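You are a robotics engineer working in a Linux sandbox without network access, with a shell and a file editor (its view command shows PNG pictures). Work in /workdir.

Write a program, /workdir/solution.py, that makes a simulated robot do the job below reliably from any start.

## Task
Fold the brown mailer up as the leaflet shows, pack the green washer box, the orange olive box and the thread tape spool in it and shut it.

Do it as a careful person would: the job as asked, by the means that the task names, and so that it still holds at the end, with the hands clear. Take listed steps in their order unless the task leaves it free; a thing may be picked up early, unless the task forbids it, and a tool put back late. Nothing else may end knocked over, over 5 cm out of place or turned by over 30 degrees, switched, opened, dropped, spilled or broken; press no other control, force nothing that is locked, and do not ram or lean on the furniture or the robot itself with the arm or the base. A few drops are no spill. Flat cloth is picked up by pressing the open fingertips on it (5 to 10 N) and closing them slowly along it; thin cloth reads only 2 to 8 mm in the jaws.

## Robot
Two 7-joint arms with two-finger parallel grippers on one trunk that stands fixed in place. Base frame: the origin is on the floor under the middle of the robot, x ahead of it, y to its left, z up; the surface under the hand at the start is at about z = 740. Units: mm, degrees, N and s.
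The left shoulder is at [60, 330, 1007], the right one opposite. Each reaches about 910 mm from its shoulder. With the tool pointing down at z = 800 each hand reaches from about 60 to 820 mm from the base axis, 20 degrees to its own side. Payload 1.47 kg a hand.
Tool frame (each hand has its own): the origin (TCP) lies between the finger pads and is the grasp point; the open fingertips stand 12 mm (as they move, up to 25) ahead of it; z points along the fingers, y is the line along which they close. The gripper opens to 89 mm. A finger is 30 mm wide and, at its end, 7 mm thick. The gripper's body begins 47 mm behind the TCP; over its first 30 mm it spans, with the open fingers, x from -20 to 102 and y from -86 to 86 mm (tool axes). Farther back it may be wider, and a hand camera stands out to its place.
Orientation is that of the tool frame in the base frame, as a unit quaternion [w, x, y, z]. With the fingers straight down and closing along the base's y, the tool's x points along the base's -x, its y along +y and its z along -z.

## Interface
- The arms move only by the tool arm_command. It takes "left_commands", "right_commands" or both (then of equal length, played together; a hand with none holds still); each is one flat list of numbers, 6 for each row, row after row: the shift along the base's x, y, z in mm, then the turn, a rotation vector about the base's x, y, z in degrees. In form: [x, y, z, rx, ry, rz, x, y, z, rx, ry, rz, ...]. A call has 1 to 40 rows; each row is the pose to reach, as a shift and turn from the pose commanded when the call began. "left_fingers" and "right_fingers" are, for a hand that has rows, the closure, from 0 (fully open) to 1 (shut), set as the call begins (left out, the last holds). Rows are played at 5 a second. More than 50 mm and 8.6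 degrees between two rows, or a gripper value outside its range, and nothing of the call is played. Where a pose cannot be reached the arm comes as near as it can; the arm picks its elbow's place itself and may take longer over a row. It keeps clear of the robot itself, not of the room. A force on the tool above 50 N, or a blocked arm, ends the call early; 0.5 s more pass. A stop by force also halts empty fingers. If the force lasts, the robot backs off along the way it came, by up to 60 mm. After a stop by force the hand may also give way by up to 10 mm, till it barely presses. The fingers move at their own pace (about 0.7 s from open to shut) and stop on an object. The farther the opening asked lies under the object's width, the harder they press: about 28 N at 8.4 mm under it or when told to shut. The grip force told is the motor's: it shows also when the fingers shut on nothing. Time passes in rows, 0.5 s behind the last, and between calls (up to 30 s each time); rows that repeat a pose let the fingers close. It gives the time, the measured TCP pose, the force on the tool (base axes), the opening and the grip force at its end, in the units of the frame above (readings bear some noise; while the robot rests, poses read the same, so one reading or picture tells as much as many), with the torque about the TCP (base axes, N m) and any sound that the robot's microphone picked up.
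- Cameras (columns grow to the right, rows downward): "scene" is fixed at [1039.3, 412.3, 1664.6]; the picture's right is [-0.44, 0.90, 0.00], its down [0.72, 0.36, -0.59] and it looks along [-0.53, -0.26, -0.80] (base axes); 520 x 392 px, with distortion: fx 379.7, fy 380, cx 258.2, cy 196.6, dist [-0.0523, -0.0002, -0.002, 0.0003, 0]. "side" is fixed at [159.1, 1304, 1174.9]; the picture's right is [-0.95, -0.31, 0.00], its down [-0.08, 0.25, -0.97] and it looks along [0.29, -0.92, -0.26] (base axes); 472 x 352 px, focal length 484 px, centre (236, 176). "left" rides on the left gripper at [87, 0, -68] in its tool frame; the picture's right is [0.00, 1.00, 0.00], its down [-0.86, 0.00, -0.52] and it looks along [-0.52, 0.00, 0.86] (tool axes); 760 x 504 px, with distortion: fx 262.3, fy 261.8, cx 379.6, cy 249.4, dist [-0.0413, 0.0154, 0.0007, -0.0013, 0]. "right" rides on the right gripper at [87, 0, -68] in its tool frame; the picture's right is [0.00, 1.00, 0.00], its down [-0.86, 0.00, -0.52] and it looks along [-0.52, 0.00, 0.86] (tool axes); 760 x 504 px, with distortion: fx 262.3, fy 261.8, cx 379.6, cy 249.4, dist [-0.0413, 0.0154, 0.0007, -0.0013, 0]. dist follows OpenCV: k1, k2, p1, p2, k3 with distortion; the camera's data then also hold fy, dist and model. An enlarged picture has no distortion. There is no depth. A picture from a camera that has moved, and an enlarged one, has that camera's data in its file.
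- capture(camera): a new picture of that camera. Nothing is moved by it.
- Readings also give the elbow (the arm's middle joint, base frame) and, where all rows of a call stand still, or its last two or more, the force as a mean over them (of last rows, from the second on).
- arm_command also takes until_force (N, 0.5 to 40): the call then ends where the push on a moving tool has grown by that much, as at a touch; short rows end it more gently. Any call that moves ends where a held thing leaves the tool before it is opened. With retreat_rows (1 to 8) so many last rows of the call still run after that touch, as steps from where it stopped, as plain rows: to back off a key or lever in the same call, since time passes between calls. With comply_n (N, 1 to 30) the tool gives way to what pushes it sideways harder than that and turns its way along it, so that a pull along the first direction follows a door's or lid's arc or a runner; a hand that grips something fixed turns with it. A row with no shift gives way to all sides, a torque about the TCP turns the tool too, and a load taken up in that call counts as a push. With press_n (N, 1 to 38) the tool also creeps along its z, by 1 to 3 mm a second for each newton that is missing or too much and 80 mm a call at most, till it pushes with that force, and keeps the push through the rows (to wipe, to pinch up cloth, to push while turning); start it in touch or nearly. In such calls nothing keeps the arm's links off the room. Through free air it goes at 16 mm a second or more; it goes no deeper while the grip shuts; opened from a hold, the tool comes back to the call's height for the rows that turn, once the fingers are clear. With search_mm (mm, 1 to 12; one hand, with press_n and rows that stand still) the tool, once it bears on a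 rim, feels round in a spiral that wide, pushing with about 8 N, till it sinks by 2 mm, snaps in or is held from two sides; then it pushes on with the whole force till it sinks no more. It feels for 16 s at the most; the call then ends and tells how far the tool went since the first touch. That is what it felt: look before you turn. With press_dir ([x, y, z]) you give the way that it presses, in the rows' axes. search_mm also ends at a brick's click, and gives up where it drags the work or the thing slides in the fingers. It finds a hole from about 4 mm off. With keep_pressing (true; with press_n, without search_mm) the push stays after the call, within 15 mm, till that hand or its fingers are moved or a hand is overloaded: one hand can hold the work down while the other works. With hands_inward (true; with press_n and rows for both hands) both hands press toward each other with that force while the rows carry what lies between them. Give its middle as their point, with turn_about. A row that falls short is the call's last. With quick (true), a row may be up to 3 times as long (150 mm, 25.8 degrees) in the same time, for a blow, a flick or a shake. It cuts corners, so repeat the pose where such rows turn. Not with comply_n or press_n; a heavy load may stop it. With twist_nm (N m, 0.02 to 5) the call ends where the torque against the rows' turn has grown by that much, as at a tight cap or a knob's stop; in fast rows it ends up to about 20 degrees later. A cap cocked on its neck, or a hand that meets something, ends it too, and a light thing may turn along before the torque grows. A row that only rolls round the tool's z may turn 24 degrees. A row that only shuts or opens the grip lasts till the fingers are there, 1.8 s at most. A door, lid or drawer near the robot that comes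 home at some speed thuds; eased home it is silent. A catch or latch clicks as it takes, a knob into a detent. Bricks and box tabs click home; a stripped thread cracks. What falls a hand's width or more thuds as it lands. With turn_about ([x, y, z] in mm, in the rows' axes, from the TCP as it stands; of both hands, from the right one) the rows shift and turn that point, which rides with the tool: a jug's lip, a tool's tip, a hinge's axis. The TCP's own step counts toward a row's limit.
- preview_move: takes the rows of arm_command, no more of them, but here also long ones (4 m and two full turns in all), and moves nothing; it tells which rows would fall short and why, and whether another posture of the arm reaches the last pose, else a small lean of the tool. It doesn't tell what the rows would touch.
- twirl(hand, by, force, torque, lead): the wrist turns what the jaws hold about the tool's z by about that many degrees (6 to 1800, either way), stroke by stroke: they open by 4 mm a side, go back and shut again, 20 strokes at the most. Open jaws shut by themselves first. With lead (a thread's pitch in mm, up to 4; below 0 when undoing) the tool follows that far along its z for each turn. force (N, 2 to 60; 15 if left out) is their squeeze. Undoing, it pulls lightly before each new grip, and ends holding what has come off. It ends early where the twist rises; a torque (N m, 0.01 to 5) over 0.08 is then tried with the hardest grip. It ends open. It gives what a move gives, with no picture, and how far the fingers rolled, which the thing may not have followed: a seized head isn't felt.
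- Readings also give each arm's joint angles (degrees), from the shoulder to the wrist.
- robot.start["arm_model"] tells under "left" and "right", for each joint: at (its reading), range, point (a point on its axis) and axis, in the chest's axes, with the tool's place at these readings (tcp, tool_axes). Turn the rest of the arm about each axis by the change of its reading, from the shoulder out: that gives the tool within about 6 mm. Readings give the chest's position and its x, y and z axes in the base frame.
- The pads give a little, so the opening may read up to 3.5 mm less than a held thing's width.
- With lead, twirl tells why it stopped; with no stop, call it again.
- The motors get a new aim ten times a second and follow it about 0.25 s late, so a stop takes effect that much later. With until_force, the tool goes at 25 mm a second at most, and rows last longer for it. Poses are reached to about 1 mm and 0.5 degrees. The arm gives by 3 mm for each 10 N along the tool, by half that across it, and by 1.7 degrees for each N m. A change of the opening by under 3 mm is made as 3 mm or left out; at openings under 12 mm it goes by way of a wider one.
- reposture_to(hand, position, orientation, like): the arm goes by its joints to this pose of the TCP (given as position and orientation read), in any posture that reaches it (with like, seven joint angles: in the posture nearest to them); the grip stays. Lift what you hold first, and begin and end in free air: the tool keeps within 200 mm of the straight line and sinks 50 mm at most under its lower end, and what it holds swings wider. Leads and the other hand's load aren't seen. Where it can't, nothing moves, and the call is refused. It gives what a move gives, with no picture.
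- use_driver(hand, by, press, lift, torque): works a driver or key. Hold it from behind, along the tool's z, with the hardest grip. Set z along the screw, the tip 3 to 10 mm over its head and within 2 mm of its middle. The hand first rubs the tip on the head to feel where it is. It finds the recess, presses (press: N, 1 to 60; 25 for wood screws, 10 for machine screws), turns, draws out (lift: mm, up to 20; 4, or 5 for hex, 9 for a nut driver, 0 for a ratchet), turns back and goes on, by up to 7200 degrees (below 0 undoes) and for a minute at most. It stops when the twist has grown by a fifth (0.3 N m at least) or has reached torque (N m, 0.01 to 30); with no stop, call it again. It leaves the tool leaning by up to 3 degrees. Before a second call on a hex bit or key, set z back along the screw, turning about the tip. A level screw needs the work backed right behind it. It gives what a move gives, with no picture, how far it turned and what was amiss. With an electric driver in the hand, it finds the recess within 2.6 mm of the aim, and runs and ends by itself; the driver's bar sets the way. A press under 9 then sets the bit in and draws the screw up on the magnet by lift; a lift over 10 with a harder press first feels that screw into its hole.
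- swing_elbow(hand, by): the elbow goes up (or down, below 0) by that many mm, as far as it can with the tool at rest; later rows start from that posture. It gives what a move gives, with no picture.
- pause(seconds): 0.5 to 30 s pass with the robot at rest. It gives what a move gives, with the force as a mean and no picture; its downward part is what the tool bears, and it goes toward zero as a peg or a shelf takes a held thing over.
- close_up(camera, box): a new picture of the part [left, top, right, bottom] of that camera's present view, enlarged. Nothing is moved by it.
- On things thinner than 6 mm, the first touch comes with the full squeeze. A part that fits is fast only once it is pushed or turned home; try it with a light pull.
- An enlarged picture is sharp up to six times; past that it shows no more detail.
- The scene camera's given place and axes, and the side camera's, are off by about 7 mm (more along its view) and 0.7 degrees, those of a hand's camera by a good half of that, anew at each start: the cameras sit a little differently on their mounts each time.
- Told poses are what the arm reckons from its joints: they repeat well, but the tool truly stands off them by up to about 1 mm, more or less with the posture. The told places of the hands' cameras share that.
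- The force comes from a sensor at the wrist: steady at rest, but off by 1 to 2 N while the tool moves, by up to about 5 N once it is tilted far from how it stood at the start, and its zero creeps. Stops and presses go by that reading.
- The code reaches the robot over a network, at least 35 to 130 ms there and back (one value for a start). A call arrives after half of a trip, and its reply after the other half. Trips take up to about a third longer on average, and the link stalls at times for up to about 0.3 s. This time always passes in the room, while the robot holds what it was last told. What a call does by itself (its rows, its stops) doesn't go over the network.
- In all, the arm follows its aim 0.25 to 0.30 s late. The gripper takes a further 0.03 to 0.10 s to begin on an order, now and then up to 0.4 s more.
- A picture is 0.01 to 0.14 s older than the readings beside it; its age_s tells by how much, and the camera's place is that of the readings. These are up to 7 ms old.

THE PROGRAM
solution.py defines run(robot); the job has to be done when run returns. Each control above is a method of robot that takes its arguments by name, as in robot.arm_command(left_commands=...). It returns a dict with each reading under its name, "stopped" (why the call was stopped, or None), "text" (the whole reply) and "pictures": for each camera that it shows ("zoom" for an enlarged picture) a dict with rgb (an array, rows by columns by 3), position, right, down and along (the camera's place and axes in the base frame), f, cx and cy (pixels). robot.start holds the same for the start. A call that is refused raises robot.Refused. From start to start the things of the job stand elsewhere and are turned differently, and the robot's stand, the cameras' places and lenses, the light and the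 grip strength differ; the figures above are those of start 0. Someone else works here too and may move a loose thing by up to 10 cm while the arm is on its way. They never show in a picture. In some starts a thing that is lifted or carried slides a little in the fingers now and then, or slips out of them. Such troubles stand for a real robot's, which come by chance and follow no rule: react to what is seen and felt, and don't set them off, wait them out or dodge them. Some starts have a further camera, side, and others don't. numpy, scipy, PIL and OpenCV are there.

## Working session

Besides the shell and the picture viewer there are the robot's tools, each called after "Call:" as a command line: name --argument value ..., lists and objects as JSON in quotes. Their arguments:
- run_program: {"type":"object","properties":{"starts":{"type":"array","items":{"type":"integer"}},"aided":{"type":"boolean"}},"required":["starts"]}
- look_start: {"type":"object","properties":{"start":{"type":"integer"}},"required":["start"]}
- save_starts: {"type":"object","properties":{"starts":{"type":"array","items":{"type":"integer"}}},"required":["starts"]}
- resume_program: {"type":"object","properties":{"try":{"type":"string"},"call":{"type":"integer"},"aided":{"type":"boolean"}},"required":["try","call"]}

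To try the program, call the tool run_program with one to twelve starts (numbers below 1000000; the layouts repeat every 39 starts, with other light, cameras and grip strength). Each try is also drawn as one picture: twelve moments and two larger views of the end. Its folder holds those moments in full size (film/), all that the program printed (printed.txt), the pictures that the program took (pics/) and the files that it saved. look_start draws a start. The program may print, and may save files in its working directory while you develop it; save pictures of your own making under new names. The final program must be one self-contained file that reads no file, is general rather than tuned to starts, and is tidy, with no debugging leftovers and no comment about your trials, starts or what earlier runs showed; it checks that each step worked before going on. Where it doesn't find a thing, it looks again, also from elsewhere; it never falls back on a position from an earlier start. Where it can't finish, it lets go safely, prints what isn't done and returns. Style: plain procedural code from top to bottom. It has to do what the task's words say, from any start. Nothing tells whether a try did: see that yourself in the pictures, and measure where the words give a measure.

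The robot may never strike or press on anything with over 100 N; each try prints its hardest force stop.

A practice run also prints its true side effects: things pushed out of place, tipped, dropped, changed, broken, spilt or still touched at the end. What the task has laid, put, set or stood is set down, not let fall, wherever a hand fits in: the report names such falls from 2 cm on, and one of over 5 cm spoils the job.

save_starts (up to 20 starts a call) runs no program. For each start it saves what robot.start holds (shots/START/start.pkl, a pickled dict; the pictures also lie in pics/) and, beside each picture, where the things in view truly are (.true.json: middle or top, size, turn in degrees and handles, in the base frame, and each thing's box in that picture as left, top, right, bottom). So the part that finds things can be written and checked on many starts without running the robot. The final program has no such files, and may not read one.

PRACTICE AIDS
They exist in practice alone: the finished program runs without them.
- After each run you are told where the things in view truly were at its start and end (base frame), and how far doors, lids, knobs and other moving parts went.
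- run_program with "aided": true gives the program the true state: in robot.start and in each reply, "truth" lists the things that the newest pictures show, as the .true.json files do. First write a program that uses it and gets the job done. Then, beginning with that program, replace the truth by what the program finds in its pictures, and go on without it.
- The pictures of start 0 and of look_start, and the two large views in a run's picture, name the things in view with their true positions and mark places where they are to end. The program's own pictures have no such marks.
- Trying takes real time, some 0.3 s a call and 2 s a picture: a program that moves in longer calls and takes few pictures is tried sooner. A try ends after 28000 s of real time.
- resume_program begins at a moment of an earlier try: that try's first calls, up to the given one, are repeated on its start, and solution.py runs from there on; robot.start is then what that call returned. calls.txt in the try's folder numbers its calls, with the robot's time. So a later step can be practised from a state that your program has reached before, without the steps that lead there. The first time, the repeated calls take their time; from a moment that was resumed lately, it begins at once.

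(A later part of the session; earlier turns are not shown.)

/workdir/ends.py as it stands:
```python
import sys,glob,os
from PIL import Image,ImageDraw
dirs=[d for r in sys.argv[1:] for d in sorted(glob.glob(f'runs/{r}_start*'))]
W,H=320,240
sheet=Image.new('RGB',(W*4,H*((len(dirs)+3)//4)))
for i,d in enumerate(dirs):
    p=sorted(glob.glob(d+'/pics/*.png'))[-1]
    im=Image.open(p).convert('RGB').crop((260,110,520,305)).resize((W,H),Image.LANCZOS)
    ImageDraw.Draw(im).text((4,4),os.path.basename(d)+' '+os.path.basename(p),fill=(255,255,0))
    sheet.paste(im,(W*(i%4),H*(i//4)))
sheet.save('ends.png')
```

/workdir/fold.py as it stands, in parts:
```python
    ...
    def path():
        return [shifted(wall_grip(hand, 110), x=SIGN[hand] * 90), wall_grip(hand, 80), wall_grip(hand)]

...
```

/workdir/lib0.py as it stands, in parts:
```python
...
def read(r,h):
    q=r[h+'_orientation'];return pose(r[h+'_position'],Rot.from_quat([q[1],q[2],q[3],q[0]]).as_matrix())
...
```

View /workdir/ends.png

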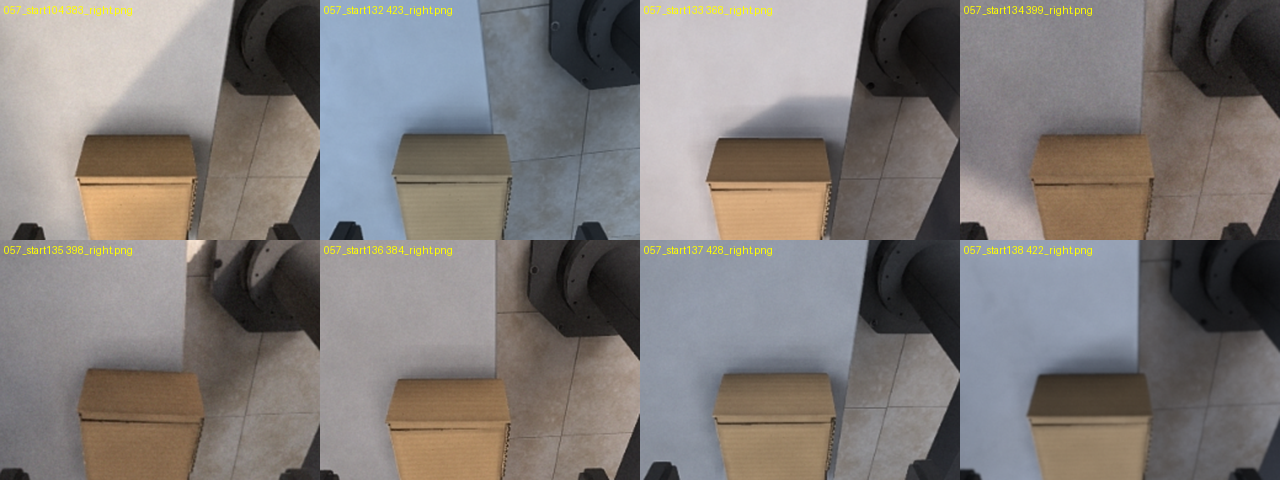

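Call:
run_program --starts '[105,106,107,108,109,110,111,500123]'

```text
start 105: the program ran to its end; ended at 701 s after 358 calls; force stops 0; side effects: none; picture: runs/058_start105/film.png
truly, at the start (base frame, mm): brown mailer middle [489.0, 117.0, 741.0], turned -101.0 degrees; green washer box middle [530.0, 471.0, 748.0], turned -136.0 degrees; brown mailer inside top [493.0, 116.0, 743.0], turned -101.0 degrees; orange olive box middle [660.0, 270.0, 748.0], turned -78.0 degrees; thread tape spool middle [612.0, -190.0, 748.0], turned -31.0 degrees; brown mailer left front ear middle [424.0, 247.0, 741.0], turned to -0.0 degrees (shut 90.0, open 0.0); brown mailer left inner wall middle [529.0, 316.0, 741.0], turned to 0.0 degrees (shut 90.0, open 0.0); brown mailer left wall top middle [522.0, 279.0, 741.0], turned to 0.0 degrees (shut 90.0, open 0.0); brown mailer left outer wall middle [514.0, 242.0, 741.0], turned to -0.0 degrees (shut 90.0, open 0.0); brown mailer right inner wall middle [450.0, -83.0, 741.0], turned to 0.0 degrees (shut 90.0, open 0.0); brown mailer right wall top middle [457.0, -46.0, 741.0], turned to 0.0 degrees (shut 90.0, open 0.0); brown mailer right front ear middle [379.0, 21.0, 741.0], turned to -0.0 degrees (shut 90.0, open 0.0); brown mailer right outer wall middle [464.0, -9.0, 741.0], turned to -0.0 degrees (shut 90.0, open 0.0); brown mailer front wall middle [400.0, 134.0, 741.0], turned to 0.0 degrees (shut 90.0, open 0.0); brown mailer left back ear middle [600.0, 212.0, 741.0], turned to 0.0 degrees (shut 90.0, open 0.0); brown mailer right back ear middle [555.0, -14.0, 741.0], turned to 0.0 degrees (shut 90.0, open 0.0)
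truly, at the end (base frame, mm): brown mailer middle [435.0, -13.0, 741.0], turned -92.0 degrees; green washer box middle [462.0, -25.0, 751.0], turned 88.0 degrees; brown mailer inside top [439.0, -13.0, 743.0], turned -92.0 degrees; orange olive box middle [422.0, 33.0, 751.0], turned 178.0 degrees; thread tape spool middle [416.0, -35.0, 751.0], turned 51.0 degrees; brown mailer left wall top middle [438.0, 77.0, 811.0], turned to 88.9 degrees (shut 90.0, open 0.0); brown mailer left outer wall middle [438.0, 81.0, 776.0], turned to 89.6 degrees (shut 90.0, open 0.0); brown mailer left lid wing middle [439.0, 69.0, 785.0], turned to 89.2 degrees (shut 90.0, open 0.0); brown mailer left front ear middle [407.0, 78.0, 775.0], turned to 89.5 degrees (shut 90.0, open 0.0); brown mailer left inner wall middle [438.0, 74.0, 777.0], turned to 90.5 degrees (shut 90.0, open 0.0); brown mailer right wall top middle [431.0, -103.0, 811.0], turned to 89.7 degrees (shut 90.0, open 0.0); brown mailer left back ear middle [469.0, 76.0, 774.0], turned to 89.5 degrees (shut 90.0, open 0.0); brown mailer right lid wing middle [432.0, -94.0, 784.0], turned to 90.8 degrees (shut 90.0, open 0.0); brown mailer right outer wall middle [431.0, -106.0, 776.0], turned to 89.6 degrees (shut 90.0, open 0.0); brown mailer right front ear middle [400.0, -102.0, 775.0], turned to 89.5 degrees (shut 90.0, open 0.0); brown mailer right inner wall middle [431.0, -99.0, 777.0], turned to 89.7 degrees (shut 90.0, open 0.0)
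truly, parts that move: brown mailer left front ear turns from 90 (shut) to 0 (open) degrees: -0 at the start, -1.9 to 155 on the way, 89.5 at the end; brown mailer left inner wall turns from 90 (shut) to 0 (open) degrees: 0 at the start, 0 to 109.2 on the way, 90.5 at the end; brown mailer left wall top turns from 90 (shut) to 0 (open) degrees: 0 at the start, 0 to 95 on the way, 88.9 at the end; brown mailer left outer wall turns from 90 (shut) to 0 (open) degrees: -0 at the start, -0 to 90.4 on the way, 89.6 at the end; brown mailer right inner wall turns from 90 (shut) to 0 (open) degrees: 0 at the start, 0 to 109.4 on the way, 89.7 at the end; brown mailer right wall top turns from 90 (shut) to 0 (open) degrees: 0 at the start, 0 to 99.3 on the way, 89.7 at the end; brown mailer right front ear turns from 90 (shut) to 0 (open) degrees: -0 at the start, -2 to 157 on the way, 89.5 at the end; brown mailer right outer wall turns from 90 (shut) to 0 (open) degrees: -0 at the start, -0 to 90.4 on the way, 89.6 at the end
The mailer is folded, packed and shut.

start 106: the program ran to its end; ended at 760 s after 389 calls; force stops 0; side effects: none; picture: runs/058_start106/film.png
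truly, at the start (base frame, mm): brown mailer middle [545.0, 220.0, 741.0], turned 129.0 degrees; green washer box middle [326.0, 439.0, 748.0], turned -103.0 degrees; brown mailer inside top [542.0, 218.0, 743.0], turned 129.0 degrees; orange olive box middle [500.0, 411.0, 748.0], turned -65.0 degrees; thread tape spool middle [585.0, -235.0, 748.0], turned 35.0 degrees; brown mailer tuck flap middle [338.0, 53.0, 741.0], turned to -0.0 degrees (shut 90.0, open 0.0); brown mailer lid middle [405.0, 107.0, 741.0], turned to -0.0 degrees (shut 90.0, open 0.0); brown mailer left lid wing middle [473.0, 23.0, 741.0], turned to 0.0 degrees (shut 90.0, open 0.0); brown mailer right inner wall middle [417.0, 378.0, 741.0], turned to 0.0 degrees (shut 90.0, open 0.0); brown mailer right wall top middle [441.0, 349.0, 741.0], turned to 0.0 degrees (shut 90.0, open 0.0); brown mailer right outer wall middle [465.0, 320.0, 741.0], turned to -0.0 degrees (shut 90.0, open 0.0); brown mailer right back ear middle [403.0, 253.0, 741.0], turned to 0.0 degrees (shut 90.0, open 0.0); brown mailer back wall middle [474.0, 163.0, 741.0], turned to -0.0 degrees (shut 90.0, open 0.0); brown mailer right front ear middle [542.0, 366.0, 741.0], turned to -0.0 degrees (shut 90.0, open 0.0); brown mailer left back ear middle [548.0, 74.0, 741.0], turned to 0.0 degrees (shut 90.0, open 0.0); brown mailer right lid wing middle [337.0, 190.0, 741.0], turned to 0.0 degrees (shut 90.0, open 0.0)
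truly, at the end (base frame, mm): brown mailer middle [416.0, 0.0, 741.0], turned -90.0 degrees; green washer box middle [446.0, -9.0, 751.0], turned 92.0 degrees; brown mailer inside top [420.0, 0.0, 743.0], turned -90.0 degrees; orange olive box middle [402.0, 47.0, 751.0], turned -179.0 degrees; thread tape spool middle [401.0, -22.0, 751.0], turned 121.0 degrees; brown mailer left wall top middle [416.0, 90.0, 811.0], turned to 89.4 degrees (shut 90.0, open 0.0); brown mailer left outer wall middle [416.0, 94.0, 776.0], turned to 89.6 degrees (shut 90.0, open 0.0); brown mailer left lid wing middle [416.0, 82.0, 785.0], turned to 89.5 degrees (shut 90.0, open 0.0); brown mailer left front ear middle [384.0, 90.0, 775.0], turned to 89.5 degrees (shut 90.0, open 0.0); brown mailer left inner wall middle [416.0, 86.0, 777.0], turned to 90.0 degrees (shut 90.0, open 0.0); brown mailer right wall top middle [416.0, -90.0, 811.0], turned to 89.4 degrees (shut 90.0, open 0.0); brown mailer left back ear middle [446.0, 90.0, 774.0], turned to 89.5 degrees (shut 90.0, open 0.0); brown mailer right lid wing middle [417.0, -81.0, 785.0], turned to 92.4 degrees (shut 90.0, open 0.0); brown mailer right outer wall middle [416.0, -94.0, 776.0], turned to 89.6 degrees (shut 90.0, open 0.0); brown mailer right front ear middle [384.0, -90.0, 775.0], turned to 89.5 degrees (shut 90.0, open 0.0); brown mailer right inner wall middle [416.0, -86.0, 777.0], turned to 90.0 degrees (shut 90.0, open 0.0)
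truly, parts that move: brown mailer tuck flap turns from 90 (shut) to 0 (open) degrees: -0 at the start, -0.3 to 110.1 on the way, 90.3 at the end; brown mailer lid turns from 90 (shut) to 0 (open) degrees: -0 at the start, -16.4 to 89.3 on the way, 89.3 at the end; brown mailer left lid wing turns from 90 (shut) to 0 (open) degrees: 0 at the start, 0 to 164.8 on the way, 89.5 at the end; brown mailer right inner wall turns from 90 (shut) to 0 (open) degrees: 0 at the start, 0 to 109.3 on the way, 90 at the end; brown mailer right wall top turns from 90 (shut) to 0 (open) degrees: 0 at the start, 0 to 99.3 on the way, 89.4 at the end; brown mailer right outer wall turns from 90 (shut) to 0 (open) degrees: -0 at the start, -0.5 to 90.4 on the way, 89.6 at the end; brown mailer right back ear turns from 90 (shut) to 0 (open) degrees: 0 at the start, -1.2 to 147.3 on the way, 89.5 at the end; brown mailer back wall turns from 90 (shut) to 0 (open) degrees: -0 at the start, -0.1 to 116.6 on the way, 90.7 at the end
The mailer is folded, packed and shut.

start 107: the program ran to its end; ended at 708 s after 348 calls; force stops 0; side effects: none; picture: runs/058_start107/film.png
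truly, at the start (base frame, mm): brown mailer middle [602.0, -3.0, 741.0], turned -54.0 degrees; green washer box middle [762.0, 241.0, 748.0], turned 44.0 degrees; brown mailer inside top [605.0, -1.0, 743.0], turned -54.0 degrees; orange olive box middle [697.0, 354.0, 748.0], turned 139.0 degrees; thread tape spool middle [608.0, -342.0, 748.0], turned -26.0 degrees; brown mailer right front ear middle [598.0, -149.0, 741.0], turned to -0.0 degrees (shut 90.0, open 0.0); brown mailer front wall middle [529.0, -56.0, 741.0], turned to 0.0 degrees (shut 90.0, open 0.0); brown mailer left front ear middle [462.0, 37.0, 741.0], turned to -0.0 degrees (shut 90.0, open 0.0); brown mailer right outer wall middle [678.0, -106.0, 741.0], turned to 0.0 degrees (shut 90.0, open 0.0); brown mailer right wall top middle [700.0, -137.0, 741.0], turned to -0.0 degrees (shut 90.0, open 0.0); brown mailer left inner wall middle [482.0, 161.0, 741.0], turned to -0.0 degrees (shut 90.0, open 0.0); brown mailer right inner wall middle [722.0, -167.0, 741.0], turned to -0.0 degrees (shut 90.0, open 0.0); brown mailer left wall top middle [504.0, 131.0, 741.0], turned to -0.0 degrees (shut 90.0, open 0.0); brown mailer left outer wall middle [526.0, 100.0, 741.0], turned to 0.0 degrees (shut 90.0, open 0.0); brown mailer left back ear middle [606.0, 143.0, 741.0], turned to 0.0 degrees (shut 90.0, open 0.0); brown mailer right back ear middle [742.0, -43.0, 741.0], turned to 0.0 degrees (shut 90.0, open 0.0)
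truly, at the end (base frame, mm): brown mailer middle [484.0, -46.0, 741.0], turned -100.0 degrees; green washer box middle [515.0, -64.0, 751.0], turned -101.0 degrees; brown mailer inside top [488.0, -47.0, 743.0], turned -100.0 degrees; orange olive box middle [480.0, 0.0, 751.0], turned -11.0 degrees; thread tape spool middle [466.0, -65.0, 751.0], turned 56.0 degrees; brown mailer left wall top middle [500.0, 42.0, 811.0], turned to 89.0 degrees (shut 90.0, open 0.0); brown mailer left outer wall middle [501.0, 46.0, 776.0], turned to 89.6 degrees (shut 90.0, open 0.0); brown mailer right wall top middle [467.0, -135.0, 811.0], turned to 88.7 degrees (shut 90.0, open 0.0); brown mailer left lid wing middle [500.0, 35.0, 784.0], turned to 89.2 degrees (shut 90.0, open 0.0); brown mailer left front ear middle [469.0, 48.0, 775.0], turned to 89.5 degrees (shut 90.0, open 0.0); brown mailer left inner wall middle [500.0, 39.0, 777.0], turned to 90.4 degrees (shut 90.0, open 0.0); brown mailer left back ear middle [530.0, 37.0, 774.0], turned to 89.5 degrees (shut 90.0, open 0.0); brown mailer right lid wing middle [470.0, -127.0, 784.0], turned to 90.3 degrees (shut 90.0, open 0.0); brown mailer right outer wall middle [467.0, -138.0, 776.0], turned to 89.6 degrees (shut 90.0, open 0.0); brown mailer right inner wall middle [468.0, -131.0, 777.0], turned to 90.7 degrees (shut 90.0, open 0.0); brown mailer right front ear middle [436.0, -129.0, 775.0], turned to 89.5 degrees (shut 90.0, open 0.0)
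truly, parts that move: brown mailer right front ear turns from 90 (shut) to 0 (open) degrees: -0 at the start, -1.4 to 155.8 on the way, 89.5 at the end; brown mailer front wall turns from 90 (shut) to 0 (open) degrees: 0 at the start, -1 to 135.9 on the way, 89.3 at the end; brown mailer left front ear turns from 90 (shut) to 0 (open) degrees: -0 at the start, -1.4 to 155.3 on the way, 89.5 at the end; brown mailer right outer wall turns from 90 (shut) to 0 (open) degrees: 0 at the start, 0 to 90.4 on the way, 89.6 at the end; brown mailer right wall top turns from 90 (shut) to 0 (open) degrees: -0 at the start, -0 to 99.4 on the way, 88.7 at the end; brown mailer left inner wall turns from 90 (shut) to 0 (open) degrees: -0 at the start, -0 to 106.2 on the way, 90.4 at the end; brown mailer right inner wall turns from 90 (shut) to 0 (open) degrees: -0 at the start, -0 to 107.8 on the way, 90.7 at the end; brown mailer left wall top turns from 90 (shut) to 0 (open) degrees: -0 at the start, -0 to 99.5 on the way, 89 at the end
The mailer is folded, packed and shut.

start 108: the program ran to its end; ended at 704 s after 364 calls; force stops 0; side effects: none; picture: runs/058_start108/film.png
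truly, at the start (base frame, mm): brown mailer middle [422.0, 22.0, 741.0], turned -98.0 degrees; green washer box middle [346.0, 360.0, 748.0], turned -110.0 degrees; brown mailer inside top [426.0, 22.0, 743.0], turned -98.0 degrees; orange olive box middle [558.0, 215.0, 748.0], turned 54.0 degrees; thread tape spool middle [448.0, -351.0, 748.0], turned -153.0 degrees; brown mailer right back ear middle [495.0, -104.0, 741.0], turned to 0.0 degrees (shut 90.0, open 0.0); brown mailer right outer wall middle [404.0, -104.0, 741.0], turned to -0.0 degrees (shut 90.0, open 0.0); brown mailer right wall top middle [399.0, -142.0, 741.0], turned to 0.0 degrees (shut 90.0, open 0.0); brown mailer right lid wing middle [586.0, -109.0, 741.0], turned to 0.0 degrees (shut 90.0, open 0.0); brown mailer back wall middle [512.0, 10.0, 741.0], turned to -0.0 degrees (shut 90.0, open 0.0); brown mailer right inner wall middle [394.0, -179.0, 741.0], turned to 0.0 degrees (shut 90.0, open 0.0); brown mailer lid middle [601.0, -2.0, 741.0], turned to -0.0 degrees (shut 90.0, open 0.0); brown mailer right front ear middle [317.0, -80.0, 741.0], turned to -0.0 degrees (shut 90.0, open 0.0); brown mailer front wall middle [332.0, 35.0, 741.0], turned to 0.0 degrees (shut 90.0, open 0.0); brown mailer tuck flap middle [685.0, -14.0, 741.0], turned to -0.0 degrees (shut 90.0, open 0.0); brown mailer left back ear middle [526.0, 124.0, 741.0], turned to 0.0 degrees (shut 90.0, open 0.0)
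truly, at the end (base frame, mm): brown mailer middle [415.0, 0.0, 741.0], turned -90.0 degrees; green washer box middle [444.0, -11.0, 751.0], turned 92.0 degrees; brown mailer inside top [419.0, 0.0, 743.0], turned -90.0 degrees; orange olive box middle [400.0, 45.0, 751.0], turned -1.0 degrees; thread tape spool middle [398.0, -22.0, 751.0], turned -54.0 degrees; brown mailer left wall top middle [415.0, 90.0, 811.0], turned to 89.5 degrees (shut 90.0, open 0.0); brown mailer left outer wall middle [415.0, 93.0, 776.0], turned to 89.6 degrees (shut 90.0, open 0.0); brown mailer left lid wing middle [416.0, 82.0, 783.0], turned to 90.0 degrees (shut 90.0, open 0.0); brown mailer left front ear middle [383.0, 90.0, 775.0], turned to 89.5 degrees (shut 90.0, open 0.0); brown mailer left inner wall middle [415.0, 86.0, 777.0], turned to 90.0 degrees (shut 90.0, open 0.0); brown mailer right wall top middle [415.0, -90.0, 811.0], turned to 89.1 degrees (shut 90.0, open 0.0); brown mailer left back ear middle [445.0, 90.0, 774.0], turned to 89.5 degrees (shut 90.0, open 0.0); brown mailer right lid wing middle [416.0, -82.0, 783.0], turned to 91.6 degrees (shut 90.0, open 0.0); brown mailer right outer wall middle [415.0, -94.0, 776.0], turned to 89.6 degrees (shut 90.0, open 0.0); brown mailer right inner wall middle [415.0, -87.0, 777.0], turned to 90.3 degrees (shut 90.0, open 0.0); brown mailer right front ear middle [383.0, -90.0, 775.0], turned to 89.5 degrees (shut 90.0, open 0.0)
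truly, parts that move: brown mailer right back ear turns from 90 (shut) to 0 (open) degrees: 0 at the start, -1.1 to 145.7 on the way, 89.5 at the end; brown mailer right outer wall turns from 90 (shut) to 0 (open) degrees: -0 at the start, -0.2 to 90.4 on the way, 89.6 at the end; brown mailer right wall top turns from 90 (shut) to 0 (open) degrees: 0 at the start, 0 to 99.4 on the way, 89.1 at the end; brown mailer right lid wing turns from 90 (shut) to 0 (open) degrees: 0 at the start, -0.6 to 168.2 on the way, 91.6 at the end; brown mailer back wall turns from 90 (shut) to 0 (open) degrees: -0 at the start, -0 to 116.6 on the way, 91 at the end; brown mailer right inner wall turns from 90 (shut) to 0 (open) degrees: 0 at the start, 0 to 109 on the way, 90.3 at the end; brown mailer lid turns from 90 (shut) to 0 (open) degrees: -0 at the start, -16.2 to 90.6 on the way, 90.6 at the end; brown mailer right front ear turns from 90 (shut) to 0 (open) degrees: -0 at the start, -1.5 to 155.5 on the way, 89.5 at the end
The mailer is folded, packed and shut.

start 109: the program ran to its end; ended at 740 s after 376 calls; force stops 0; side effects: none; picture: runs/058_start109/film.png
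truly, at the start (base frame, mm): brown mailer middle [626.0, 163.0, 741.0], turned 103.0 degrees; green washer box middle [482.0, 297.0, 748.0], turned 17.0 degrees; brown mailer inside top [622.0, 163.0, 743.0], turned 103.0 degrees; orange olive box middle [491.0, 446.0, 748.0], turned 64.0 degrees; thread tape spool middle [555.0, -161.0, 748.0], turned 30.0 degrees; brown mailer left lid wing middle [474.0, 18.0, 741.0], turned to 0.0 degrees (shut 90.0, open 0.0); brown mailer left back ear middle [564.0, 31.0, 741.0], turned to 0.0 degrees (shut 90.0, open 0.0); brown mailer lid middle [450.0, 123.0, 741.0], turned to -0.0 degrees (shut 90.0, open 0.0); brown mailer right back ear middle [513.0, 256.0, 741.0], turned to 0.0 degrees (shut 90.0, open 0.0); brown mailer right lid wing middle [426.0, 228.0, 741.0], turned to 0.0 degrees (shut 90.0, open 0.0); brown mailer tuck flap middle [366.0, 104.0, 741.0], turned to -0.0 degrees (shut 90.0, open 0.0); brown mailer right inner wall middle [581.0, 361.0, 741.0], turned to 0.0 degrees (shut 90.0, open 0.0); brown mailer right wall top middle [589.0, 325.0, 741.0], turned to 0.0 degrees (shut 90.0, open 0.0); brown mailer back wall middle [537.0, 143.0, 741.0], turned to -0.0 degrees (shut 90.0, open 0.0); brown mailer left wall top middle [663.0, 2.0, 741.0], turned to 0.0 degrees (shut 90.0, open 0.0); brown mailer right outer wall middle [597.0, 288.0, 741.0], turned to -0.0 degrees (shut 90.0, open 0.0)
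truly, at the end (base frame, mm): brown mailer middle [486.0, -43.0, 741.0], turned -98.0 degrees; green washer box middle [512.0, -57.0, 751.0], turned -98.0 degrees; brown mailer inside top [490.0, -43.0, 743.0], turned -98.0 degrees; orange olive box middle [480.0, 5.0, 751.0], turned -7.0 degrees; thread tape spool middle [464.0, -62.0, 751.0], turned 108.0 degrees; brown mailer left wall top middle [499.0, 46.0, 811.0], turned to 90.1 degrees (shut 90.0, open 0.0); brown mailer left outer wall middle [499.0, 50.0, 776.0], turned to 89.6 degrees (shut 90.0, open 0.0); brown mailer left lid wing middle [499.0, 38.0, 783.0], turned to 90.8 degrees (shut 90.0, open 0.0); brown mailer left front ear middle [467.0, 51.0, 775.0], turned to 89.5 degrees (shut 90.0, open 0.0); brown mailer left inner wall middle [498.0, 43.0, 777.0], turned to 89.3 degrees (shut 90.0, open 0.0); brown mailer right wall top middle [473.0, -132.0, 811.0], turned to 89.4 degrees (shut 90.0, open 0.0); brown mailer left back ear middle [529.0, 42.0, 774.0], turned to 89.5 degrees (shut 90.0, open 0.0); brown mailer right lid wing middle [475.0, -124.0, 783.0], turned to 90.8 degrees (shut 90.0, open 0.0); brown mailer right outer wall middle [472.0, -135.0, 776.0], turned to 89.6 degrees (shut 90.0, open 0.0); brown mailer right front ear middle [441.0, -127.0, 775.0], turned to 89.5 degrees (shut 90.0, open 0.0); brown mailer right inner wall middle [473.0, -128.0, 777.0], turned to 90.1 degrees (shut 90.0, open 0.0)
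truly, parts that move: brown mailer left lid wing turns from 90 (shut) to 0 (open) degrees: 0 at the start, 0 to 168.1 on the way, 90.8 at the end; brown mailer left back ear turns from 90 (shut) to 0 (open) degrees: 0 at the start, -4.3 to 143.7 on the way, 89.5 at the end; brown mailer lid turns from 90 (shut) to 0 (open) degrees: -0 at the start, -16.3 to 90.5 on the way, 90.5 at the end; brown mailer right back ear turns from 90 (shut) to 0 (open) degrees: 0 at the start, -1.2 to 147.1 on the way, 89.5 at the end; brown mailer right lid wing turns from 90 (shut) to 0 (open) degrees: 0 at the start, 0 to 166.2 on the way, 90.8 at the end; brown mailer tuck flap turns from 90 (shut) to 0 (open) degrees: -0 at the start, -0 to 110.6 on the way, 89.2 at the end; brown mailer right inner wall turns from 90 (shut) to 0 (open) degrees: 0 at the start, 0 to 109.3 on the way, 90.1 at the end; brown mailer right wall top turns from 90 (shut) to 0 (open) degrees: 0 at the start, 0 to 99.5 on the way, 89.4 at the end
The mailer is folded, packed and shut.

start 110: the program ran to its end; ended at 676 s after 335 calls; force stops 0; side effects: none; picture: runs/058_start110/film.png
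truly, at the start (base frame, mm): brown mailer middle [457.0, 11.0, 741.0], turned -118.0 degrees; green washer box middle [459.0, 287.0, 748.0], turned -101.0 degrees; brown mailer inside top [460.0, 9.0, 743.0], turned -118.0 degrees; orange olive box middle [548.0, 378.0, 748.0], turned -113.0 degrees; thread tape spool middle [486.0, -278.0, 748.0], turned -28.0 degrees; brown mailer right back ear middle [483.0, -133.0, 741.0], turned to 0.0 degrees (shut 90.0, open 0.0); brown mailer right outer wall middle [397.0, -102.0, 741.0], turned to -0.0 degrees (shut 90.0, open 0.0); brown mailer right wall top middle [380.0, -136.0, 741.0], turned to 0.0 degrees (shut 90.0, open 0.0); brown mailer right inner wall middle [362.0, -169.0, 741.0], turned to 0.0 degrees (shut 90.0, open 0.0); brown mailer right lid wing middle [566.0, -168.0, 741.0], turned to 0.0 degrees (shut 90.0, open 0.0); brown mailer back wall middle [537.0, -31.0, 741.0], turned to -0.0 degrees (shut 90.0, open 0.0); brown mailer right front ear middle [324.0, -50.0, 741.0], turned to -0.0 degrees (shut 90.0, open 0.0); brown mailer lid middle [617.0, -73.0, 741.0], turned to -0.0 degrees (shut 90.0, open 0.0); brown mailer left front ear middle [431.0, 154.0, 741.0], turned to -0.0 degrees (shut 90.0, open 0.0); brown mailer front wall middle [376.0, 53.0, 741.0], turned to 0.0 degrees (shut 90.0, open 0.0); brown mailer left wall top middle [533.0, 158.0, 741.0], turned to 0.0 degrees (shut 90.0, open 0.0)
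truly, at the end (base frame, mm): brown mailer middle [415.0, 0.0, 741.0], turned -90.0 degrees; green washer box middle [446.0, -10.0, 751.0], turned 92.0 degrees; brown mailer inside top [419.0, 0.0, 743.0], turned -90.0 degrees; orange olive box middle [402.0, 46.0, 751.0], turned -179.0 degrees; thread tape spool middle [400.0, -22.0, 751.0], turned 55.0 degrees; brown mailer left wall top middle [415.0, 90.0, 811.0], turned to 89.3 degrees (shut 90.0, open 0.0); brown mailer left outer wall middle [415.0, 93.0, 776.0], turned to 89.6 degrees (shut 90.0, open 0.0); brown mailer left lid wing middle [416.0, 82.0, 783.0], turned to 89.2 degrees (shut 90.0, open 0.0); brown mailer left front ear middle [383.0, 90.0, 775.0], turned to 89.5 degrees (shut 90.0, open 0.0); brown mailer left inner wall middle [415.0, 86.0, 777.0], turned to 90.1 degrees (shut 90.0, open 0.0); brown mailer right wall top middle [415.0, -90.0, 811.0], turned to 89.5 degrees (shut 90.0, open 0.0); brown mailer left back ear middle [446.0, 90.0, 774.0], turned to 89.5 degrees (shut 90.0, open 0.0); brown mailer right lid wing middle [416.0, -82.0, 783.0], turned to 91.0 degrees (shut 90.0, open 0.0); brown mailer right outer wall middle [415.0, -94.0, 776.0], turned to 89.6 degrees (shut 90.0, open 0.0); brown mailer right front ear middle [384.0, -90.0, 775.0], turned to 89.5 degrees (shut 90.0, open 0.0); brown mailer right inner wall middle [415.0, -87.0, 777.0], turned to 89.9 degrees (shut 90.0, open 0.0)
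truly, parts that move: brown mailer right back ear turns from 90 (shut) to 0 (open) degrees: 0 at the start, -1.1 to 146.6 on the way, 89.5 at the end; brown mailer right outer wall turns from 90 (shut) to 0 (open) degrees: -0 at the start, -0 to 90.4 on the way, 89.6 at the end; brown mailer right wall top turns from 90 (shut) to 0 (open) degrees: 0 at the start, 0 to 99.5 on the way, 89.5 at the end; brown mailer right inner wall turns from 90 (shut) to 0 (open) degrees: 0 at the start, 0 to 106.7 on the way, 89.9 at the end; brown mailer right lid wing turns from 90 (shut) to 0 (open) degrees: 0 at the start, -0.4 to 166.2 on the way, 91 at the end; brown mailer back wall turns from 90 (shut) to 0 (open) degrees: -0 at the start, -0 to 117 on the way, 91.1 at the end; brown mailer right front ear turns from 90 (shut) to 0 (open) degrees: -0 at the start, -1.4 to 154.6 on the way, 89.5 at the end; brown mailer lid turns from 90 (shut) to 0 (open) degrees: -0 at the start, -17.4 to 90.7 on the way, 90.7 at the end
The mailer is folded, packed and shut.

start 111: the program ran to its end; ended at 749 s after 388 calls; force stops 0; side effects: none; picture: runs/058_start111/film.png
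truly, at the start (base frame, mm): brown mailer middle [572.0, 18.0, 741.0], turned 148.0 degrees; green washer box middle [641.0, 250.0, 748.0], turned -52.0 degrees; brown mailer inside top [570.0, 14.0, 743.0], turned 148.0 degrees; orange olive box middle [612.0, 343.0, 748.0], turned 171.0 degrees; thread tape spool middle [397.0, -373.0, 748.0], turned -151.0 degrees; brown mailer tuck flap middle [433.0, -209.0, 741.0], turned to -0.0 degrees (shut 90.0, open 0.0); brown mailer lid middle [478.0, -136.0, 741.0], turned to -0.0 degrees (shut 90.0, open 0.0); brown mailer right lid wing middle [386.0, -80.0, 741.0], turned to 0.0 degrees (shut 90.0, open 0.0); brown mailer right inner wall middle [399.0, 124.0, 741.0], turned to 0.0 degrees (shut 90.0, open 0.0); brown mailer right front ear middle [521.0, 154.0, 741.0], turned to -0.0 degrees (shut 90.0, open 0.0); brown mailer left lid wing middle [569.0, -192.0, 741.0], turned to 0.0 degrees (shut 90.0, open 0.0); brown mailer right wall top middle [431.0, 105.0, 741.0], turned to 0.0 degrees (shut 90.0, open 0.0); brown mailer back wall middle [524.0, -60.0, 741.0], turned to -0.0 degrees (shut 90.0, open 0.0); brown mailer right outer wall middle [463.0, 85.0, 741.0], turned to -0.0 degrees (shut 90.0, open 0.0); brown mailer right back ear middle [427.0, 2.0, 741.0], turned to 0.0 degrees (shut 90.0, open 0.0); brown mailer left back ear middle [623.0, -119.0, 741.0], turned to 0.0 degrees (shut 90.0, open 0.0)
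truly, at the end (base frame, mm): brown mailer middle [415.0, -1.0, 741.0], turned -90.0 degrees; green washer box middle [447.0, -10.0, 751.0], turned -89.0 degrees; brown mailer inside top [419.0, -1.0, 743.0], turned -90.0 degrees; orange olive box middle [402.0, 45.0, 751.0], turned 1.0 degrees; thread tape spool middle [401.0, -21.0, 751.0], turned -50.0 degrees; brown mailer left wall top middle [415.0, 89.0, 811.0], turned to 89.7 degrees (shut 90.0, open 0.0); brown mailer left outer wall middle [415.0, 93.0, 776.0], turned to 89.6 degrees (shut 90.0, open 0.0); brown mailer left lid wing middle [416.0, 82.0, 784.0], turned to 89.2 degrees (shut 90.0, open 0.0); brown mailer left front ear middle [384.0, 89.0, 775.0], turned to 89.5 degrees (shut 90.0, open 0.0); brown mailer left inner wall middle [415.0, 86.0, 777.0], turned to 89.7 degrees (shut 90.0, open 0.0); brown mailer right wall top middle [415.0, -91.0, 811.0], turned to 89.2 degrees (shut 90.0, open 0.0); brown mailer left back ear middle [446.0, 89.0, 774.0], turned to 89.5 degrees (shut 90.0, open 0.0); brown mailer right lid wing middle [416.0, -82.0, 784.0], turned to 90.9 degrees (shut 90.0, open 0.0); brown mailer right outer wall middle [415.0, -94.0, 776.0], turned to 89.6 degrees (shut 90.0, open 0.0); brown mailer right front ear middle [384.0, -91.0, 775.0], turned to 89.5 degrees (shut 90.0, open 0.0); brown mailer right inner wall middle [415.0, -87.0, 777.0], turned to 90.2 degrees (shut 90.0, open 0.0)
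truly, parts that move: brown mailer tuck flap turns from 90 (shut) to 0 (open) degrees: -0 at the start, -0 to 111.8 on the way, 90 at the end; brown mailer lid turns from 90 (shut) to 0 (open) degrees: -0 at the start, -16.7 to 89.7 on the way, 89.7 at the end; brown mailer right lid wing turns from 90 (shut) to 0 (open) degrees: 0 at the start, -0.7 to 169 on the way, 90.9 at the end; brown mailer right inner wall turns from 90 (shut) to 0 (open) degrees: 0 at the start, 0 to 108.4 on the way, 90.2 at the end; brown mailer right front ear turns from 90 (shut) to 0 (open) degrees: -0 at the start, -1.8 to 156 on the way, 89.5 at the end; brown mailer left lid wing turns from 90 (shut) to 0 (open) degrees: 0 at the start, -0.1 to 165.1 on the way, 89.2 at the end; brown mailer right wall top turns from 90 (shut) to 0 (open) degrees: 0 at the start, 0 to 99.5 on the way, 89.2 at the end; brown mailer back wall turns from 90 (shut) to 0 (open) degrees: -0 at the start, -0.1 to 116.4 on the way, 91.1 at the end
The mailer is folded, packed and shut.

start 500123: the program ran to its end; ended at 659 s after 334 calls; force stops 0; side effects: none; picture: runs/058_start500123/film.png
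truly, at the start (base frame, mm): brown mailer middle [441.0, 74.0, 741.0], turned -111.0 degrees; green washer box middle [415.0, 334.0, 748.0], turned 44.0 degrees; brown mailer inside top [445.0, 72.0, 743.0], turned -111.0 degrees; orange olive box middle [616.0, 352.0, 748.0], turned 157.0 degrees; thread tape spool middle [512.0, -305.0, 748.0], turned -139.0 degrees; brown mailer right back ear middle [483.0, -66.0, 741.0], turned to 0.0 degrees (shut 90.0, open 0.0); brown mailer right wall top middle [381.0, -81.0, 741.0], turned to 0.0 degrees (shut 90.0, open 0.0); brown mailer right inner wall middle [368.0, -116.0, 741.0], turned to 0.0 degrees (shut 90.0, open 0.0); brown mailer right outer wall middle [395.0, -46.0, 741.0], turned to -0.0 degrees (shut 90.0, open 0.0); brown mailer right lid wing middle [570.0, -92.0, 741.0], turned to 0.0 degrees (shut 90.0, open 0.0); brown mailer back wall middle [526.0, 41.0, 741.0], turned to -0.0 degrees (shut 90.0, open 0.0); brown mailer right front ear middle [316.0, -1.0, 741.0], turned to -0.0 degrees (shut 90.0, open 0.0); brown mailer left front ear middle [400.0, 213.0, 741.0], turned to -0.0 degrees (shut 90.0, open 0.0); brown mailer lid middle [610.0, 8.0, 741.0], turned to -0.0 degrees (shut 90.0, open 0.0); brown mailer left outer wall middle [488.0, 193.0, 741.0], turned to -0.0 degrees (shut 90.0, open 0.0); brown mailer left wall top middle [502.0, 228.0, 741.0], turned to 0.0 degrees (shut 90.0, open 0.0)
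truly, at the end (base frame, mm): brown mailer middle [415.0, 0.0, 741.0], turned -90.0 degrees; green washer box middle [448.0, -9.0, 751.0], turned -90.0 degrees; brown mailer inside top [419.0, 0.0, 743.0], turned -90.0 degrees; orange olive box middle [401.0, 45.0, 751.0], turned -1.0 degrees; thread tape spool middle [400.0, -21.0, 751.0], turned -52.0 degrees; brown mailer left wall top middle [415.0, 90.0, 811.0], turned to 89.4 degrees (shut 90.0, open 0.0); brown mailer left outer wall middle [415.0, 93.0, 776.0], turned to 89.6 degrees (shut 90.0, open 0.0); brown mailer left lid wing middle [416.0, 82.0, 784.0], turned to 89.5 degrees (shut 90.0, open 0.0); brown mailer left front ear middle [383.0, 90.0, 775.0], turned to 89.5 degrees (shut 90.0, open 0.0); brown mailer left inner wall middle [415.0, 86.0, 777.0], turned to 90.0 degrees (shut 90.0, open 0.0); brown mailer right wall top middle [415.0, -90.0, 811.0], turned to 89.3 degrees (shut 90.0, open 0.0); brown mailer left back ear middle [446.0, 90.0, 774.0], turned to 89.5 degrees (shut 90.0, open 0.0); brown mailer right lid wing middle [417.0, -82.0, 784.0], turned to 91.3 degrees (shut 90.0, open 0.0); brown mailer right outer wall middle [415.0, -94.0, 776.0], turned to 89.6 degrees (shut 90.0, open 0.0); brown mailer right inner wall middle [415.0, -87.0, 777.0], turned to 90.1 degrees (shut 90.0, open 0.0); brown mailer right front ear middle [384.0, -90.0, 775.0], turned to 89.5 degrees (shut 90.0, open 0.0)
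truly, parts that move: brown mailer right back ear turns from 90 (shut) to 0 (open) degrees: 0 at the start, -1 to 147.4 on the way, 89.5 at the end; brown mailer right wall top turns from 90 (shut) to 0 (open) degrees: 0 at the start, 0 to 99.4 on the way, 89.3 at the end; brown mailer right inner wall turns from 90 (shut) to 0 (open) degrees: 0 at the start, 0 to 109.1 on the way, 90.1 at the end; brown mailer right outer wall turns from 90 (shut) to 0 (open) degrees: -0 at the start, -0 to 90.4 on the way, 89.6 at the end; brown mailer right lid wing turns from 90 (shut) to 0 (open) degrees: 0 at the start, -0.5 to 166.8 on the way, 91.3 at the end; brown mailer back wall turns from 90 (shut) to 0 (open) degrees: -0 at the start, -0 to 116.5 on the way, 90.9 at the end; brown mailer right front ear turns from 90 (shut) to 0 (open) degrees: -0 at the start, -1.4 to 155.8 on the way, 89.5 at the end; brown mailer left front ear turns from 90 (shut) to 0 (open) degrees: -0 at the start, -1.4 to 154.8 on the way, 89.5 at the end
The mailer is folded, packed and shut.
```

```bash
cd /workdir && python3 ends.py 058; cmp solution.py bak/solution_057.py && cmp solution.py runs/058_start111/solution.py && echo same
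cat > seq.py <<'EOF'
# where a try's calls differ from a plain try's, from the book lift on
import glob,sys,difflib
def seq(d):
    L=[l.split() for l in open(d+'/calls.txt')]
    return ''.join(l[3][0] for l in L),[float(l[1]) for l in L]
ref,rt=seq('runs/052_start125')
for d in sorted(glob.glob('runs/05[78]_start*')):
    s,t=seq(d)
    ops=[(rt[min(i1,len(rt)-1)],ref[i1:i2],s[j1:j2],j1+1,t[min(j1,len(t)-1)]) for op,i1,i2,j1,j2 in difflib.SequenceMatcher(None,ref,s,autojunk=False).get_opcodes() if op!='equal']
    print(d[5:],len(s),' '.join(f'[{int(a)}s -{b} +{c} @{j}]' for a,b,c,j,tt in ops if a>75 and abs(len(b)-len(c))>3))
EOF
python3 seq.py
```

```text
same
057_start104 335 
057_start132 373 [81s - +aaaaarraccrraccr @72]
057_start133 321 
057_start134 350 
057_start135 349 
057_start136 336 
057_start137 379 
057_start138 373 [81s - +aaaaarraccrraccr @59] [476s - +racaracaaaaa @270]
058_start105 358 [424s - +aracaaaaarac @228]
058_start106 389 [459s - +aracaaaaarac @277]
058_start107 348 
058_start108 364 
058_start109 376 [81s - +aaaaarraccrraccr @73]
058_start110 335 
058_start111 388 [424s - +aracaaaarac @259]
058_start500123 334 
```

View /workdir/ends.png

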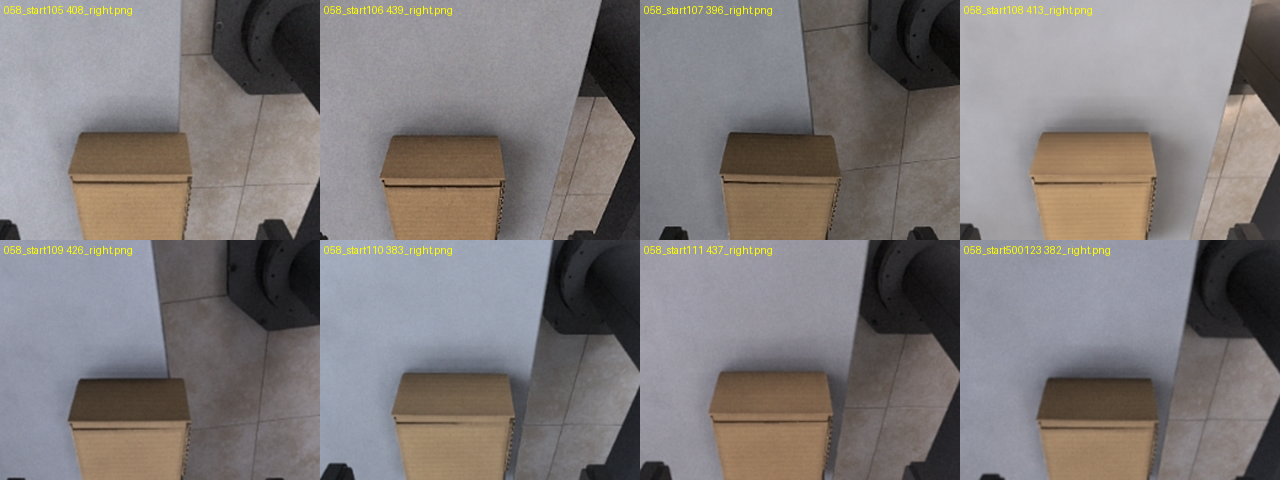

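```bash
cd /workdir && cat > around.py <<'EOF'
import glob,json,os
from PIL import Image,ImageDraw
cases=[('057_start138',270),('058_start105',228),('058_start106',277),('058_start111',259)]
W,H=304,202
sheet=Image.new('RGB',(W*4,H*4))
for r,(d,at) in enumerate(cases):
    L=[l.split() for l in open(f'runs/{d}/calls.txt')]
    print(d,' '.join(f'{l[0]}:{l[3][0]}{float(l[1])-float(L[int(l[0])-2][1]):.1f}' for l in L[at-14:at+18]))
    caps=[int(l[0]) for l in L if l[3]=='capture']
    pics=[p for p in sorted(glob.glob(f'runs/{d}/pics/*.png')) if not os.path.basename(p).startswith('000')]
    assert len(caps)==len(pics),(len(caps),len(pics))
    k=min(range(len(caps)),key=lambda i:abs(caps[i]-at-2))
    for c,i in enumerate(range(k-1,k+3)):
        im=Image.open(pics[i]).convert('RGB').resize((W,H),Image.LANCZOS)
        j=json.load(open(pics[i][:-3]+'json'))
        ImageDraw.Draw(im).text((3,3),f"{d[4:]} call {caps[i]} {os.path.basename(pics[i])[4:-4]} {[round(v) for v in j['position']]}",fill=(255,0,0))
        sheet.paste(im,(W*c,H*r))
sheet.save('around.png')
EOF
python3 around.py
```

```text
057_start138 257:a1.6 258:a1.4 259:a1.3 260:r5.3 261:a1.8 262:r4.6 263:a1.7 264:c0.0 265:a2.2 266:a1.6 267:a2.3 268:a2.0 269:a1.3 270:r0.9 271:a1.5 272:c0.1 273:a2.4 274:r1.9 275:a2.4 276:c0.1 277:a1.4 278:a1.7 279:a1.8 280:a1.3 281:a3.8 282:c0.1 283:a2.7 284:a4.6 285:a1.1 286:a1.2 287:a1.6 288:a1.6
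058_start105 215:a1.7 216:a1.6 217:a1.8 218:a1.2 219:a4.0 220:c0.1 221:a3.0 222:a4.7 223:a1.2 224:a1.2 225:a1.6 226:a1.4 227:r0.8 228:a1.5 229:r1.8 230:a1.7 231:c0.1 232:a1.6 233:a1.6 234:a2.1 235:a2.0 236:a1.4 237:r0.9 238:a1.5 239:c0.1 240:a2.2 241:r1.5 242:a2.4 243:c0.1 244:a1.5 245:a1.6 246:a2.0
058_start106 264:a1.7 265:a1.8 266:a1.2 267:a3.9 268:c0.0 269:a2.7 270:a4.7 271:a1.0 272:a1.2 273:a1.6 274:a1.4 275:a1.3 276:r5.4 277:a1.6 278:r4.6 279:a1.6 280:c0.1 281:a1.6 282:a1.6 283:a2.0 284:a2.0 285:a1.3 286:r0.8 287:a1.5 288:c0.0 289:a1.5 290:r1.4 291:a1.6 292:c0.1 293:a1.5 294:a1.6 295:a1.8
058_start111 246:a1.5 247:a1.6 248:a1.8 249:a1.2 250:a2.2 251:c0.0 252:a3.0 253:a4.6 254:a1.0 255:a1.1 256:a1.6 257:a1.4 258:r0.8 259:a1.4 260:r3.1 261:a1.6 262:c0.1 263:a1.7 264:a1.9 265:a1.4 266:a1.3 267:r0.8 268:a1.6 269:c0.1 270:a1.7 271:r1.1 272:a1.6 273:c0.1 274:a1.7 275:a1.6 276:a1.8 277:a1.3
```

View /workdir/around.png

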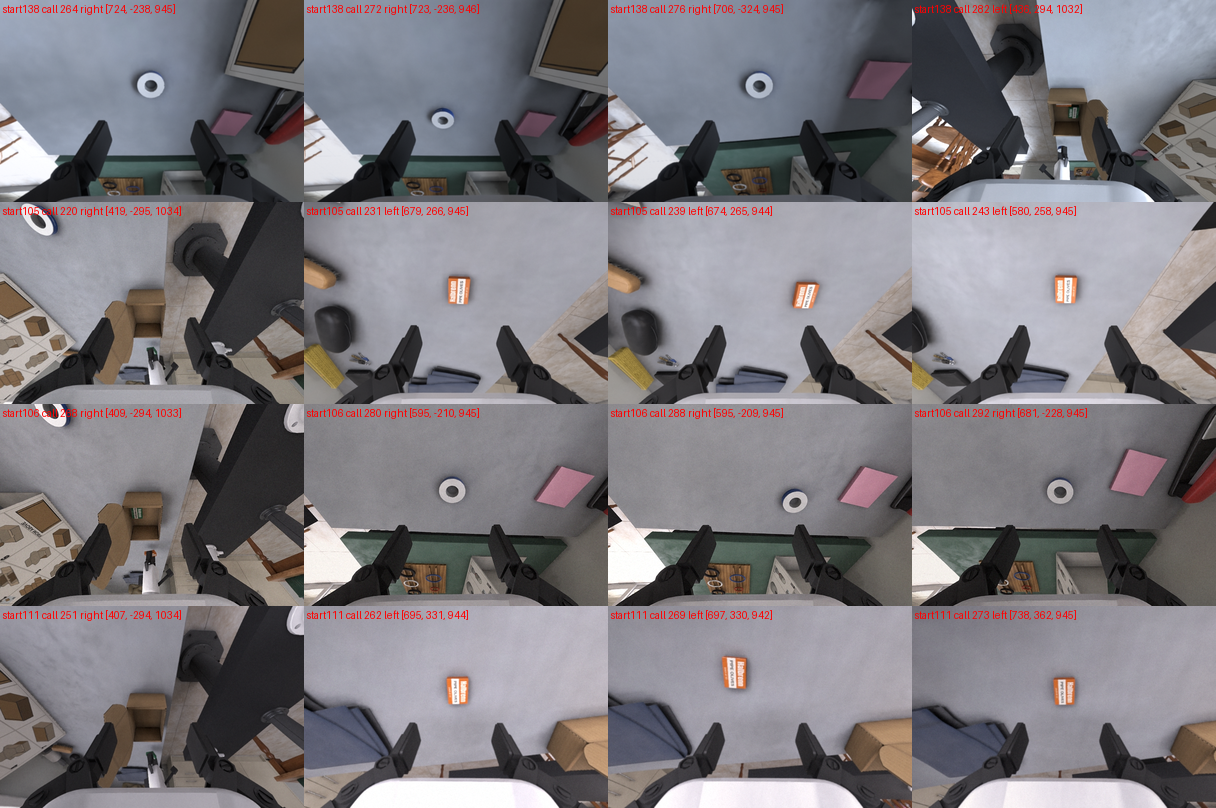

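```bash
cd /workdir && python3 - <<'EOF'
import ast,re
src=open('solution.py').read();t=ast.parse(src)
loads={n.id for n in ast.walk(t) if isinstance(n,ast.Name) and isinstance(n.ctx,ast.Load)}
print('unused functions',[n.name for n in ast.walk(t) if isinstance(n,ast.FunctionDef) and n.name not in loads])
for f in [n for n in t.body if isinstance(n,ast.FunctionDef)]:
    l={n.id for n in ast.walk(f) if isinstance(n,ast.Name) and isinstance(n.ctx,ast.Load)}
    s={n.id for n in ast.walk(f) if isinstance(n,ast.Name) and isinstance(n.ctx,ast.Store)}|{a.arg for a in f.args.args}
    if s-l-{'_','attempt'}: print(f.name,s-l-{'_','attempt'})
print(re.findall(r'\b(?:open\(|truth|pickle|imwrite|np\.load|\.save\()',src), src.count('print('))
EOF
cmp solution.py runs/058_start111/solution.py && echo "solution.py is the tested version"
```

```text
unused functions ['run']
lies_under {'height'}
[] 2
solution.py is the tested version
```

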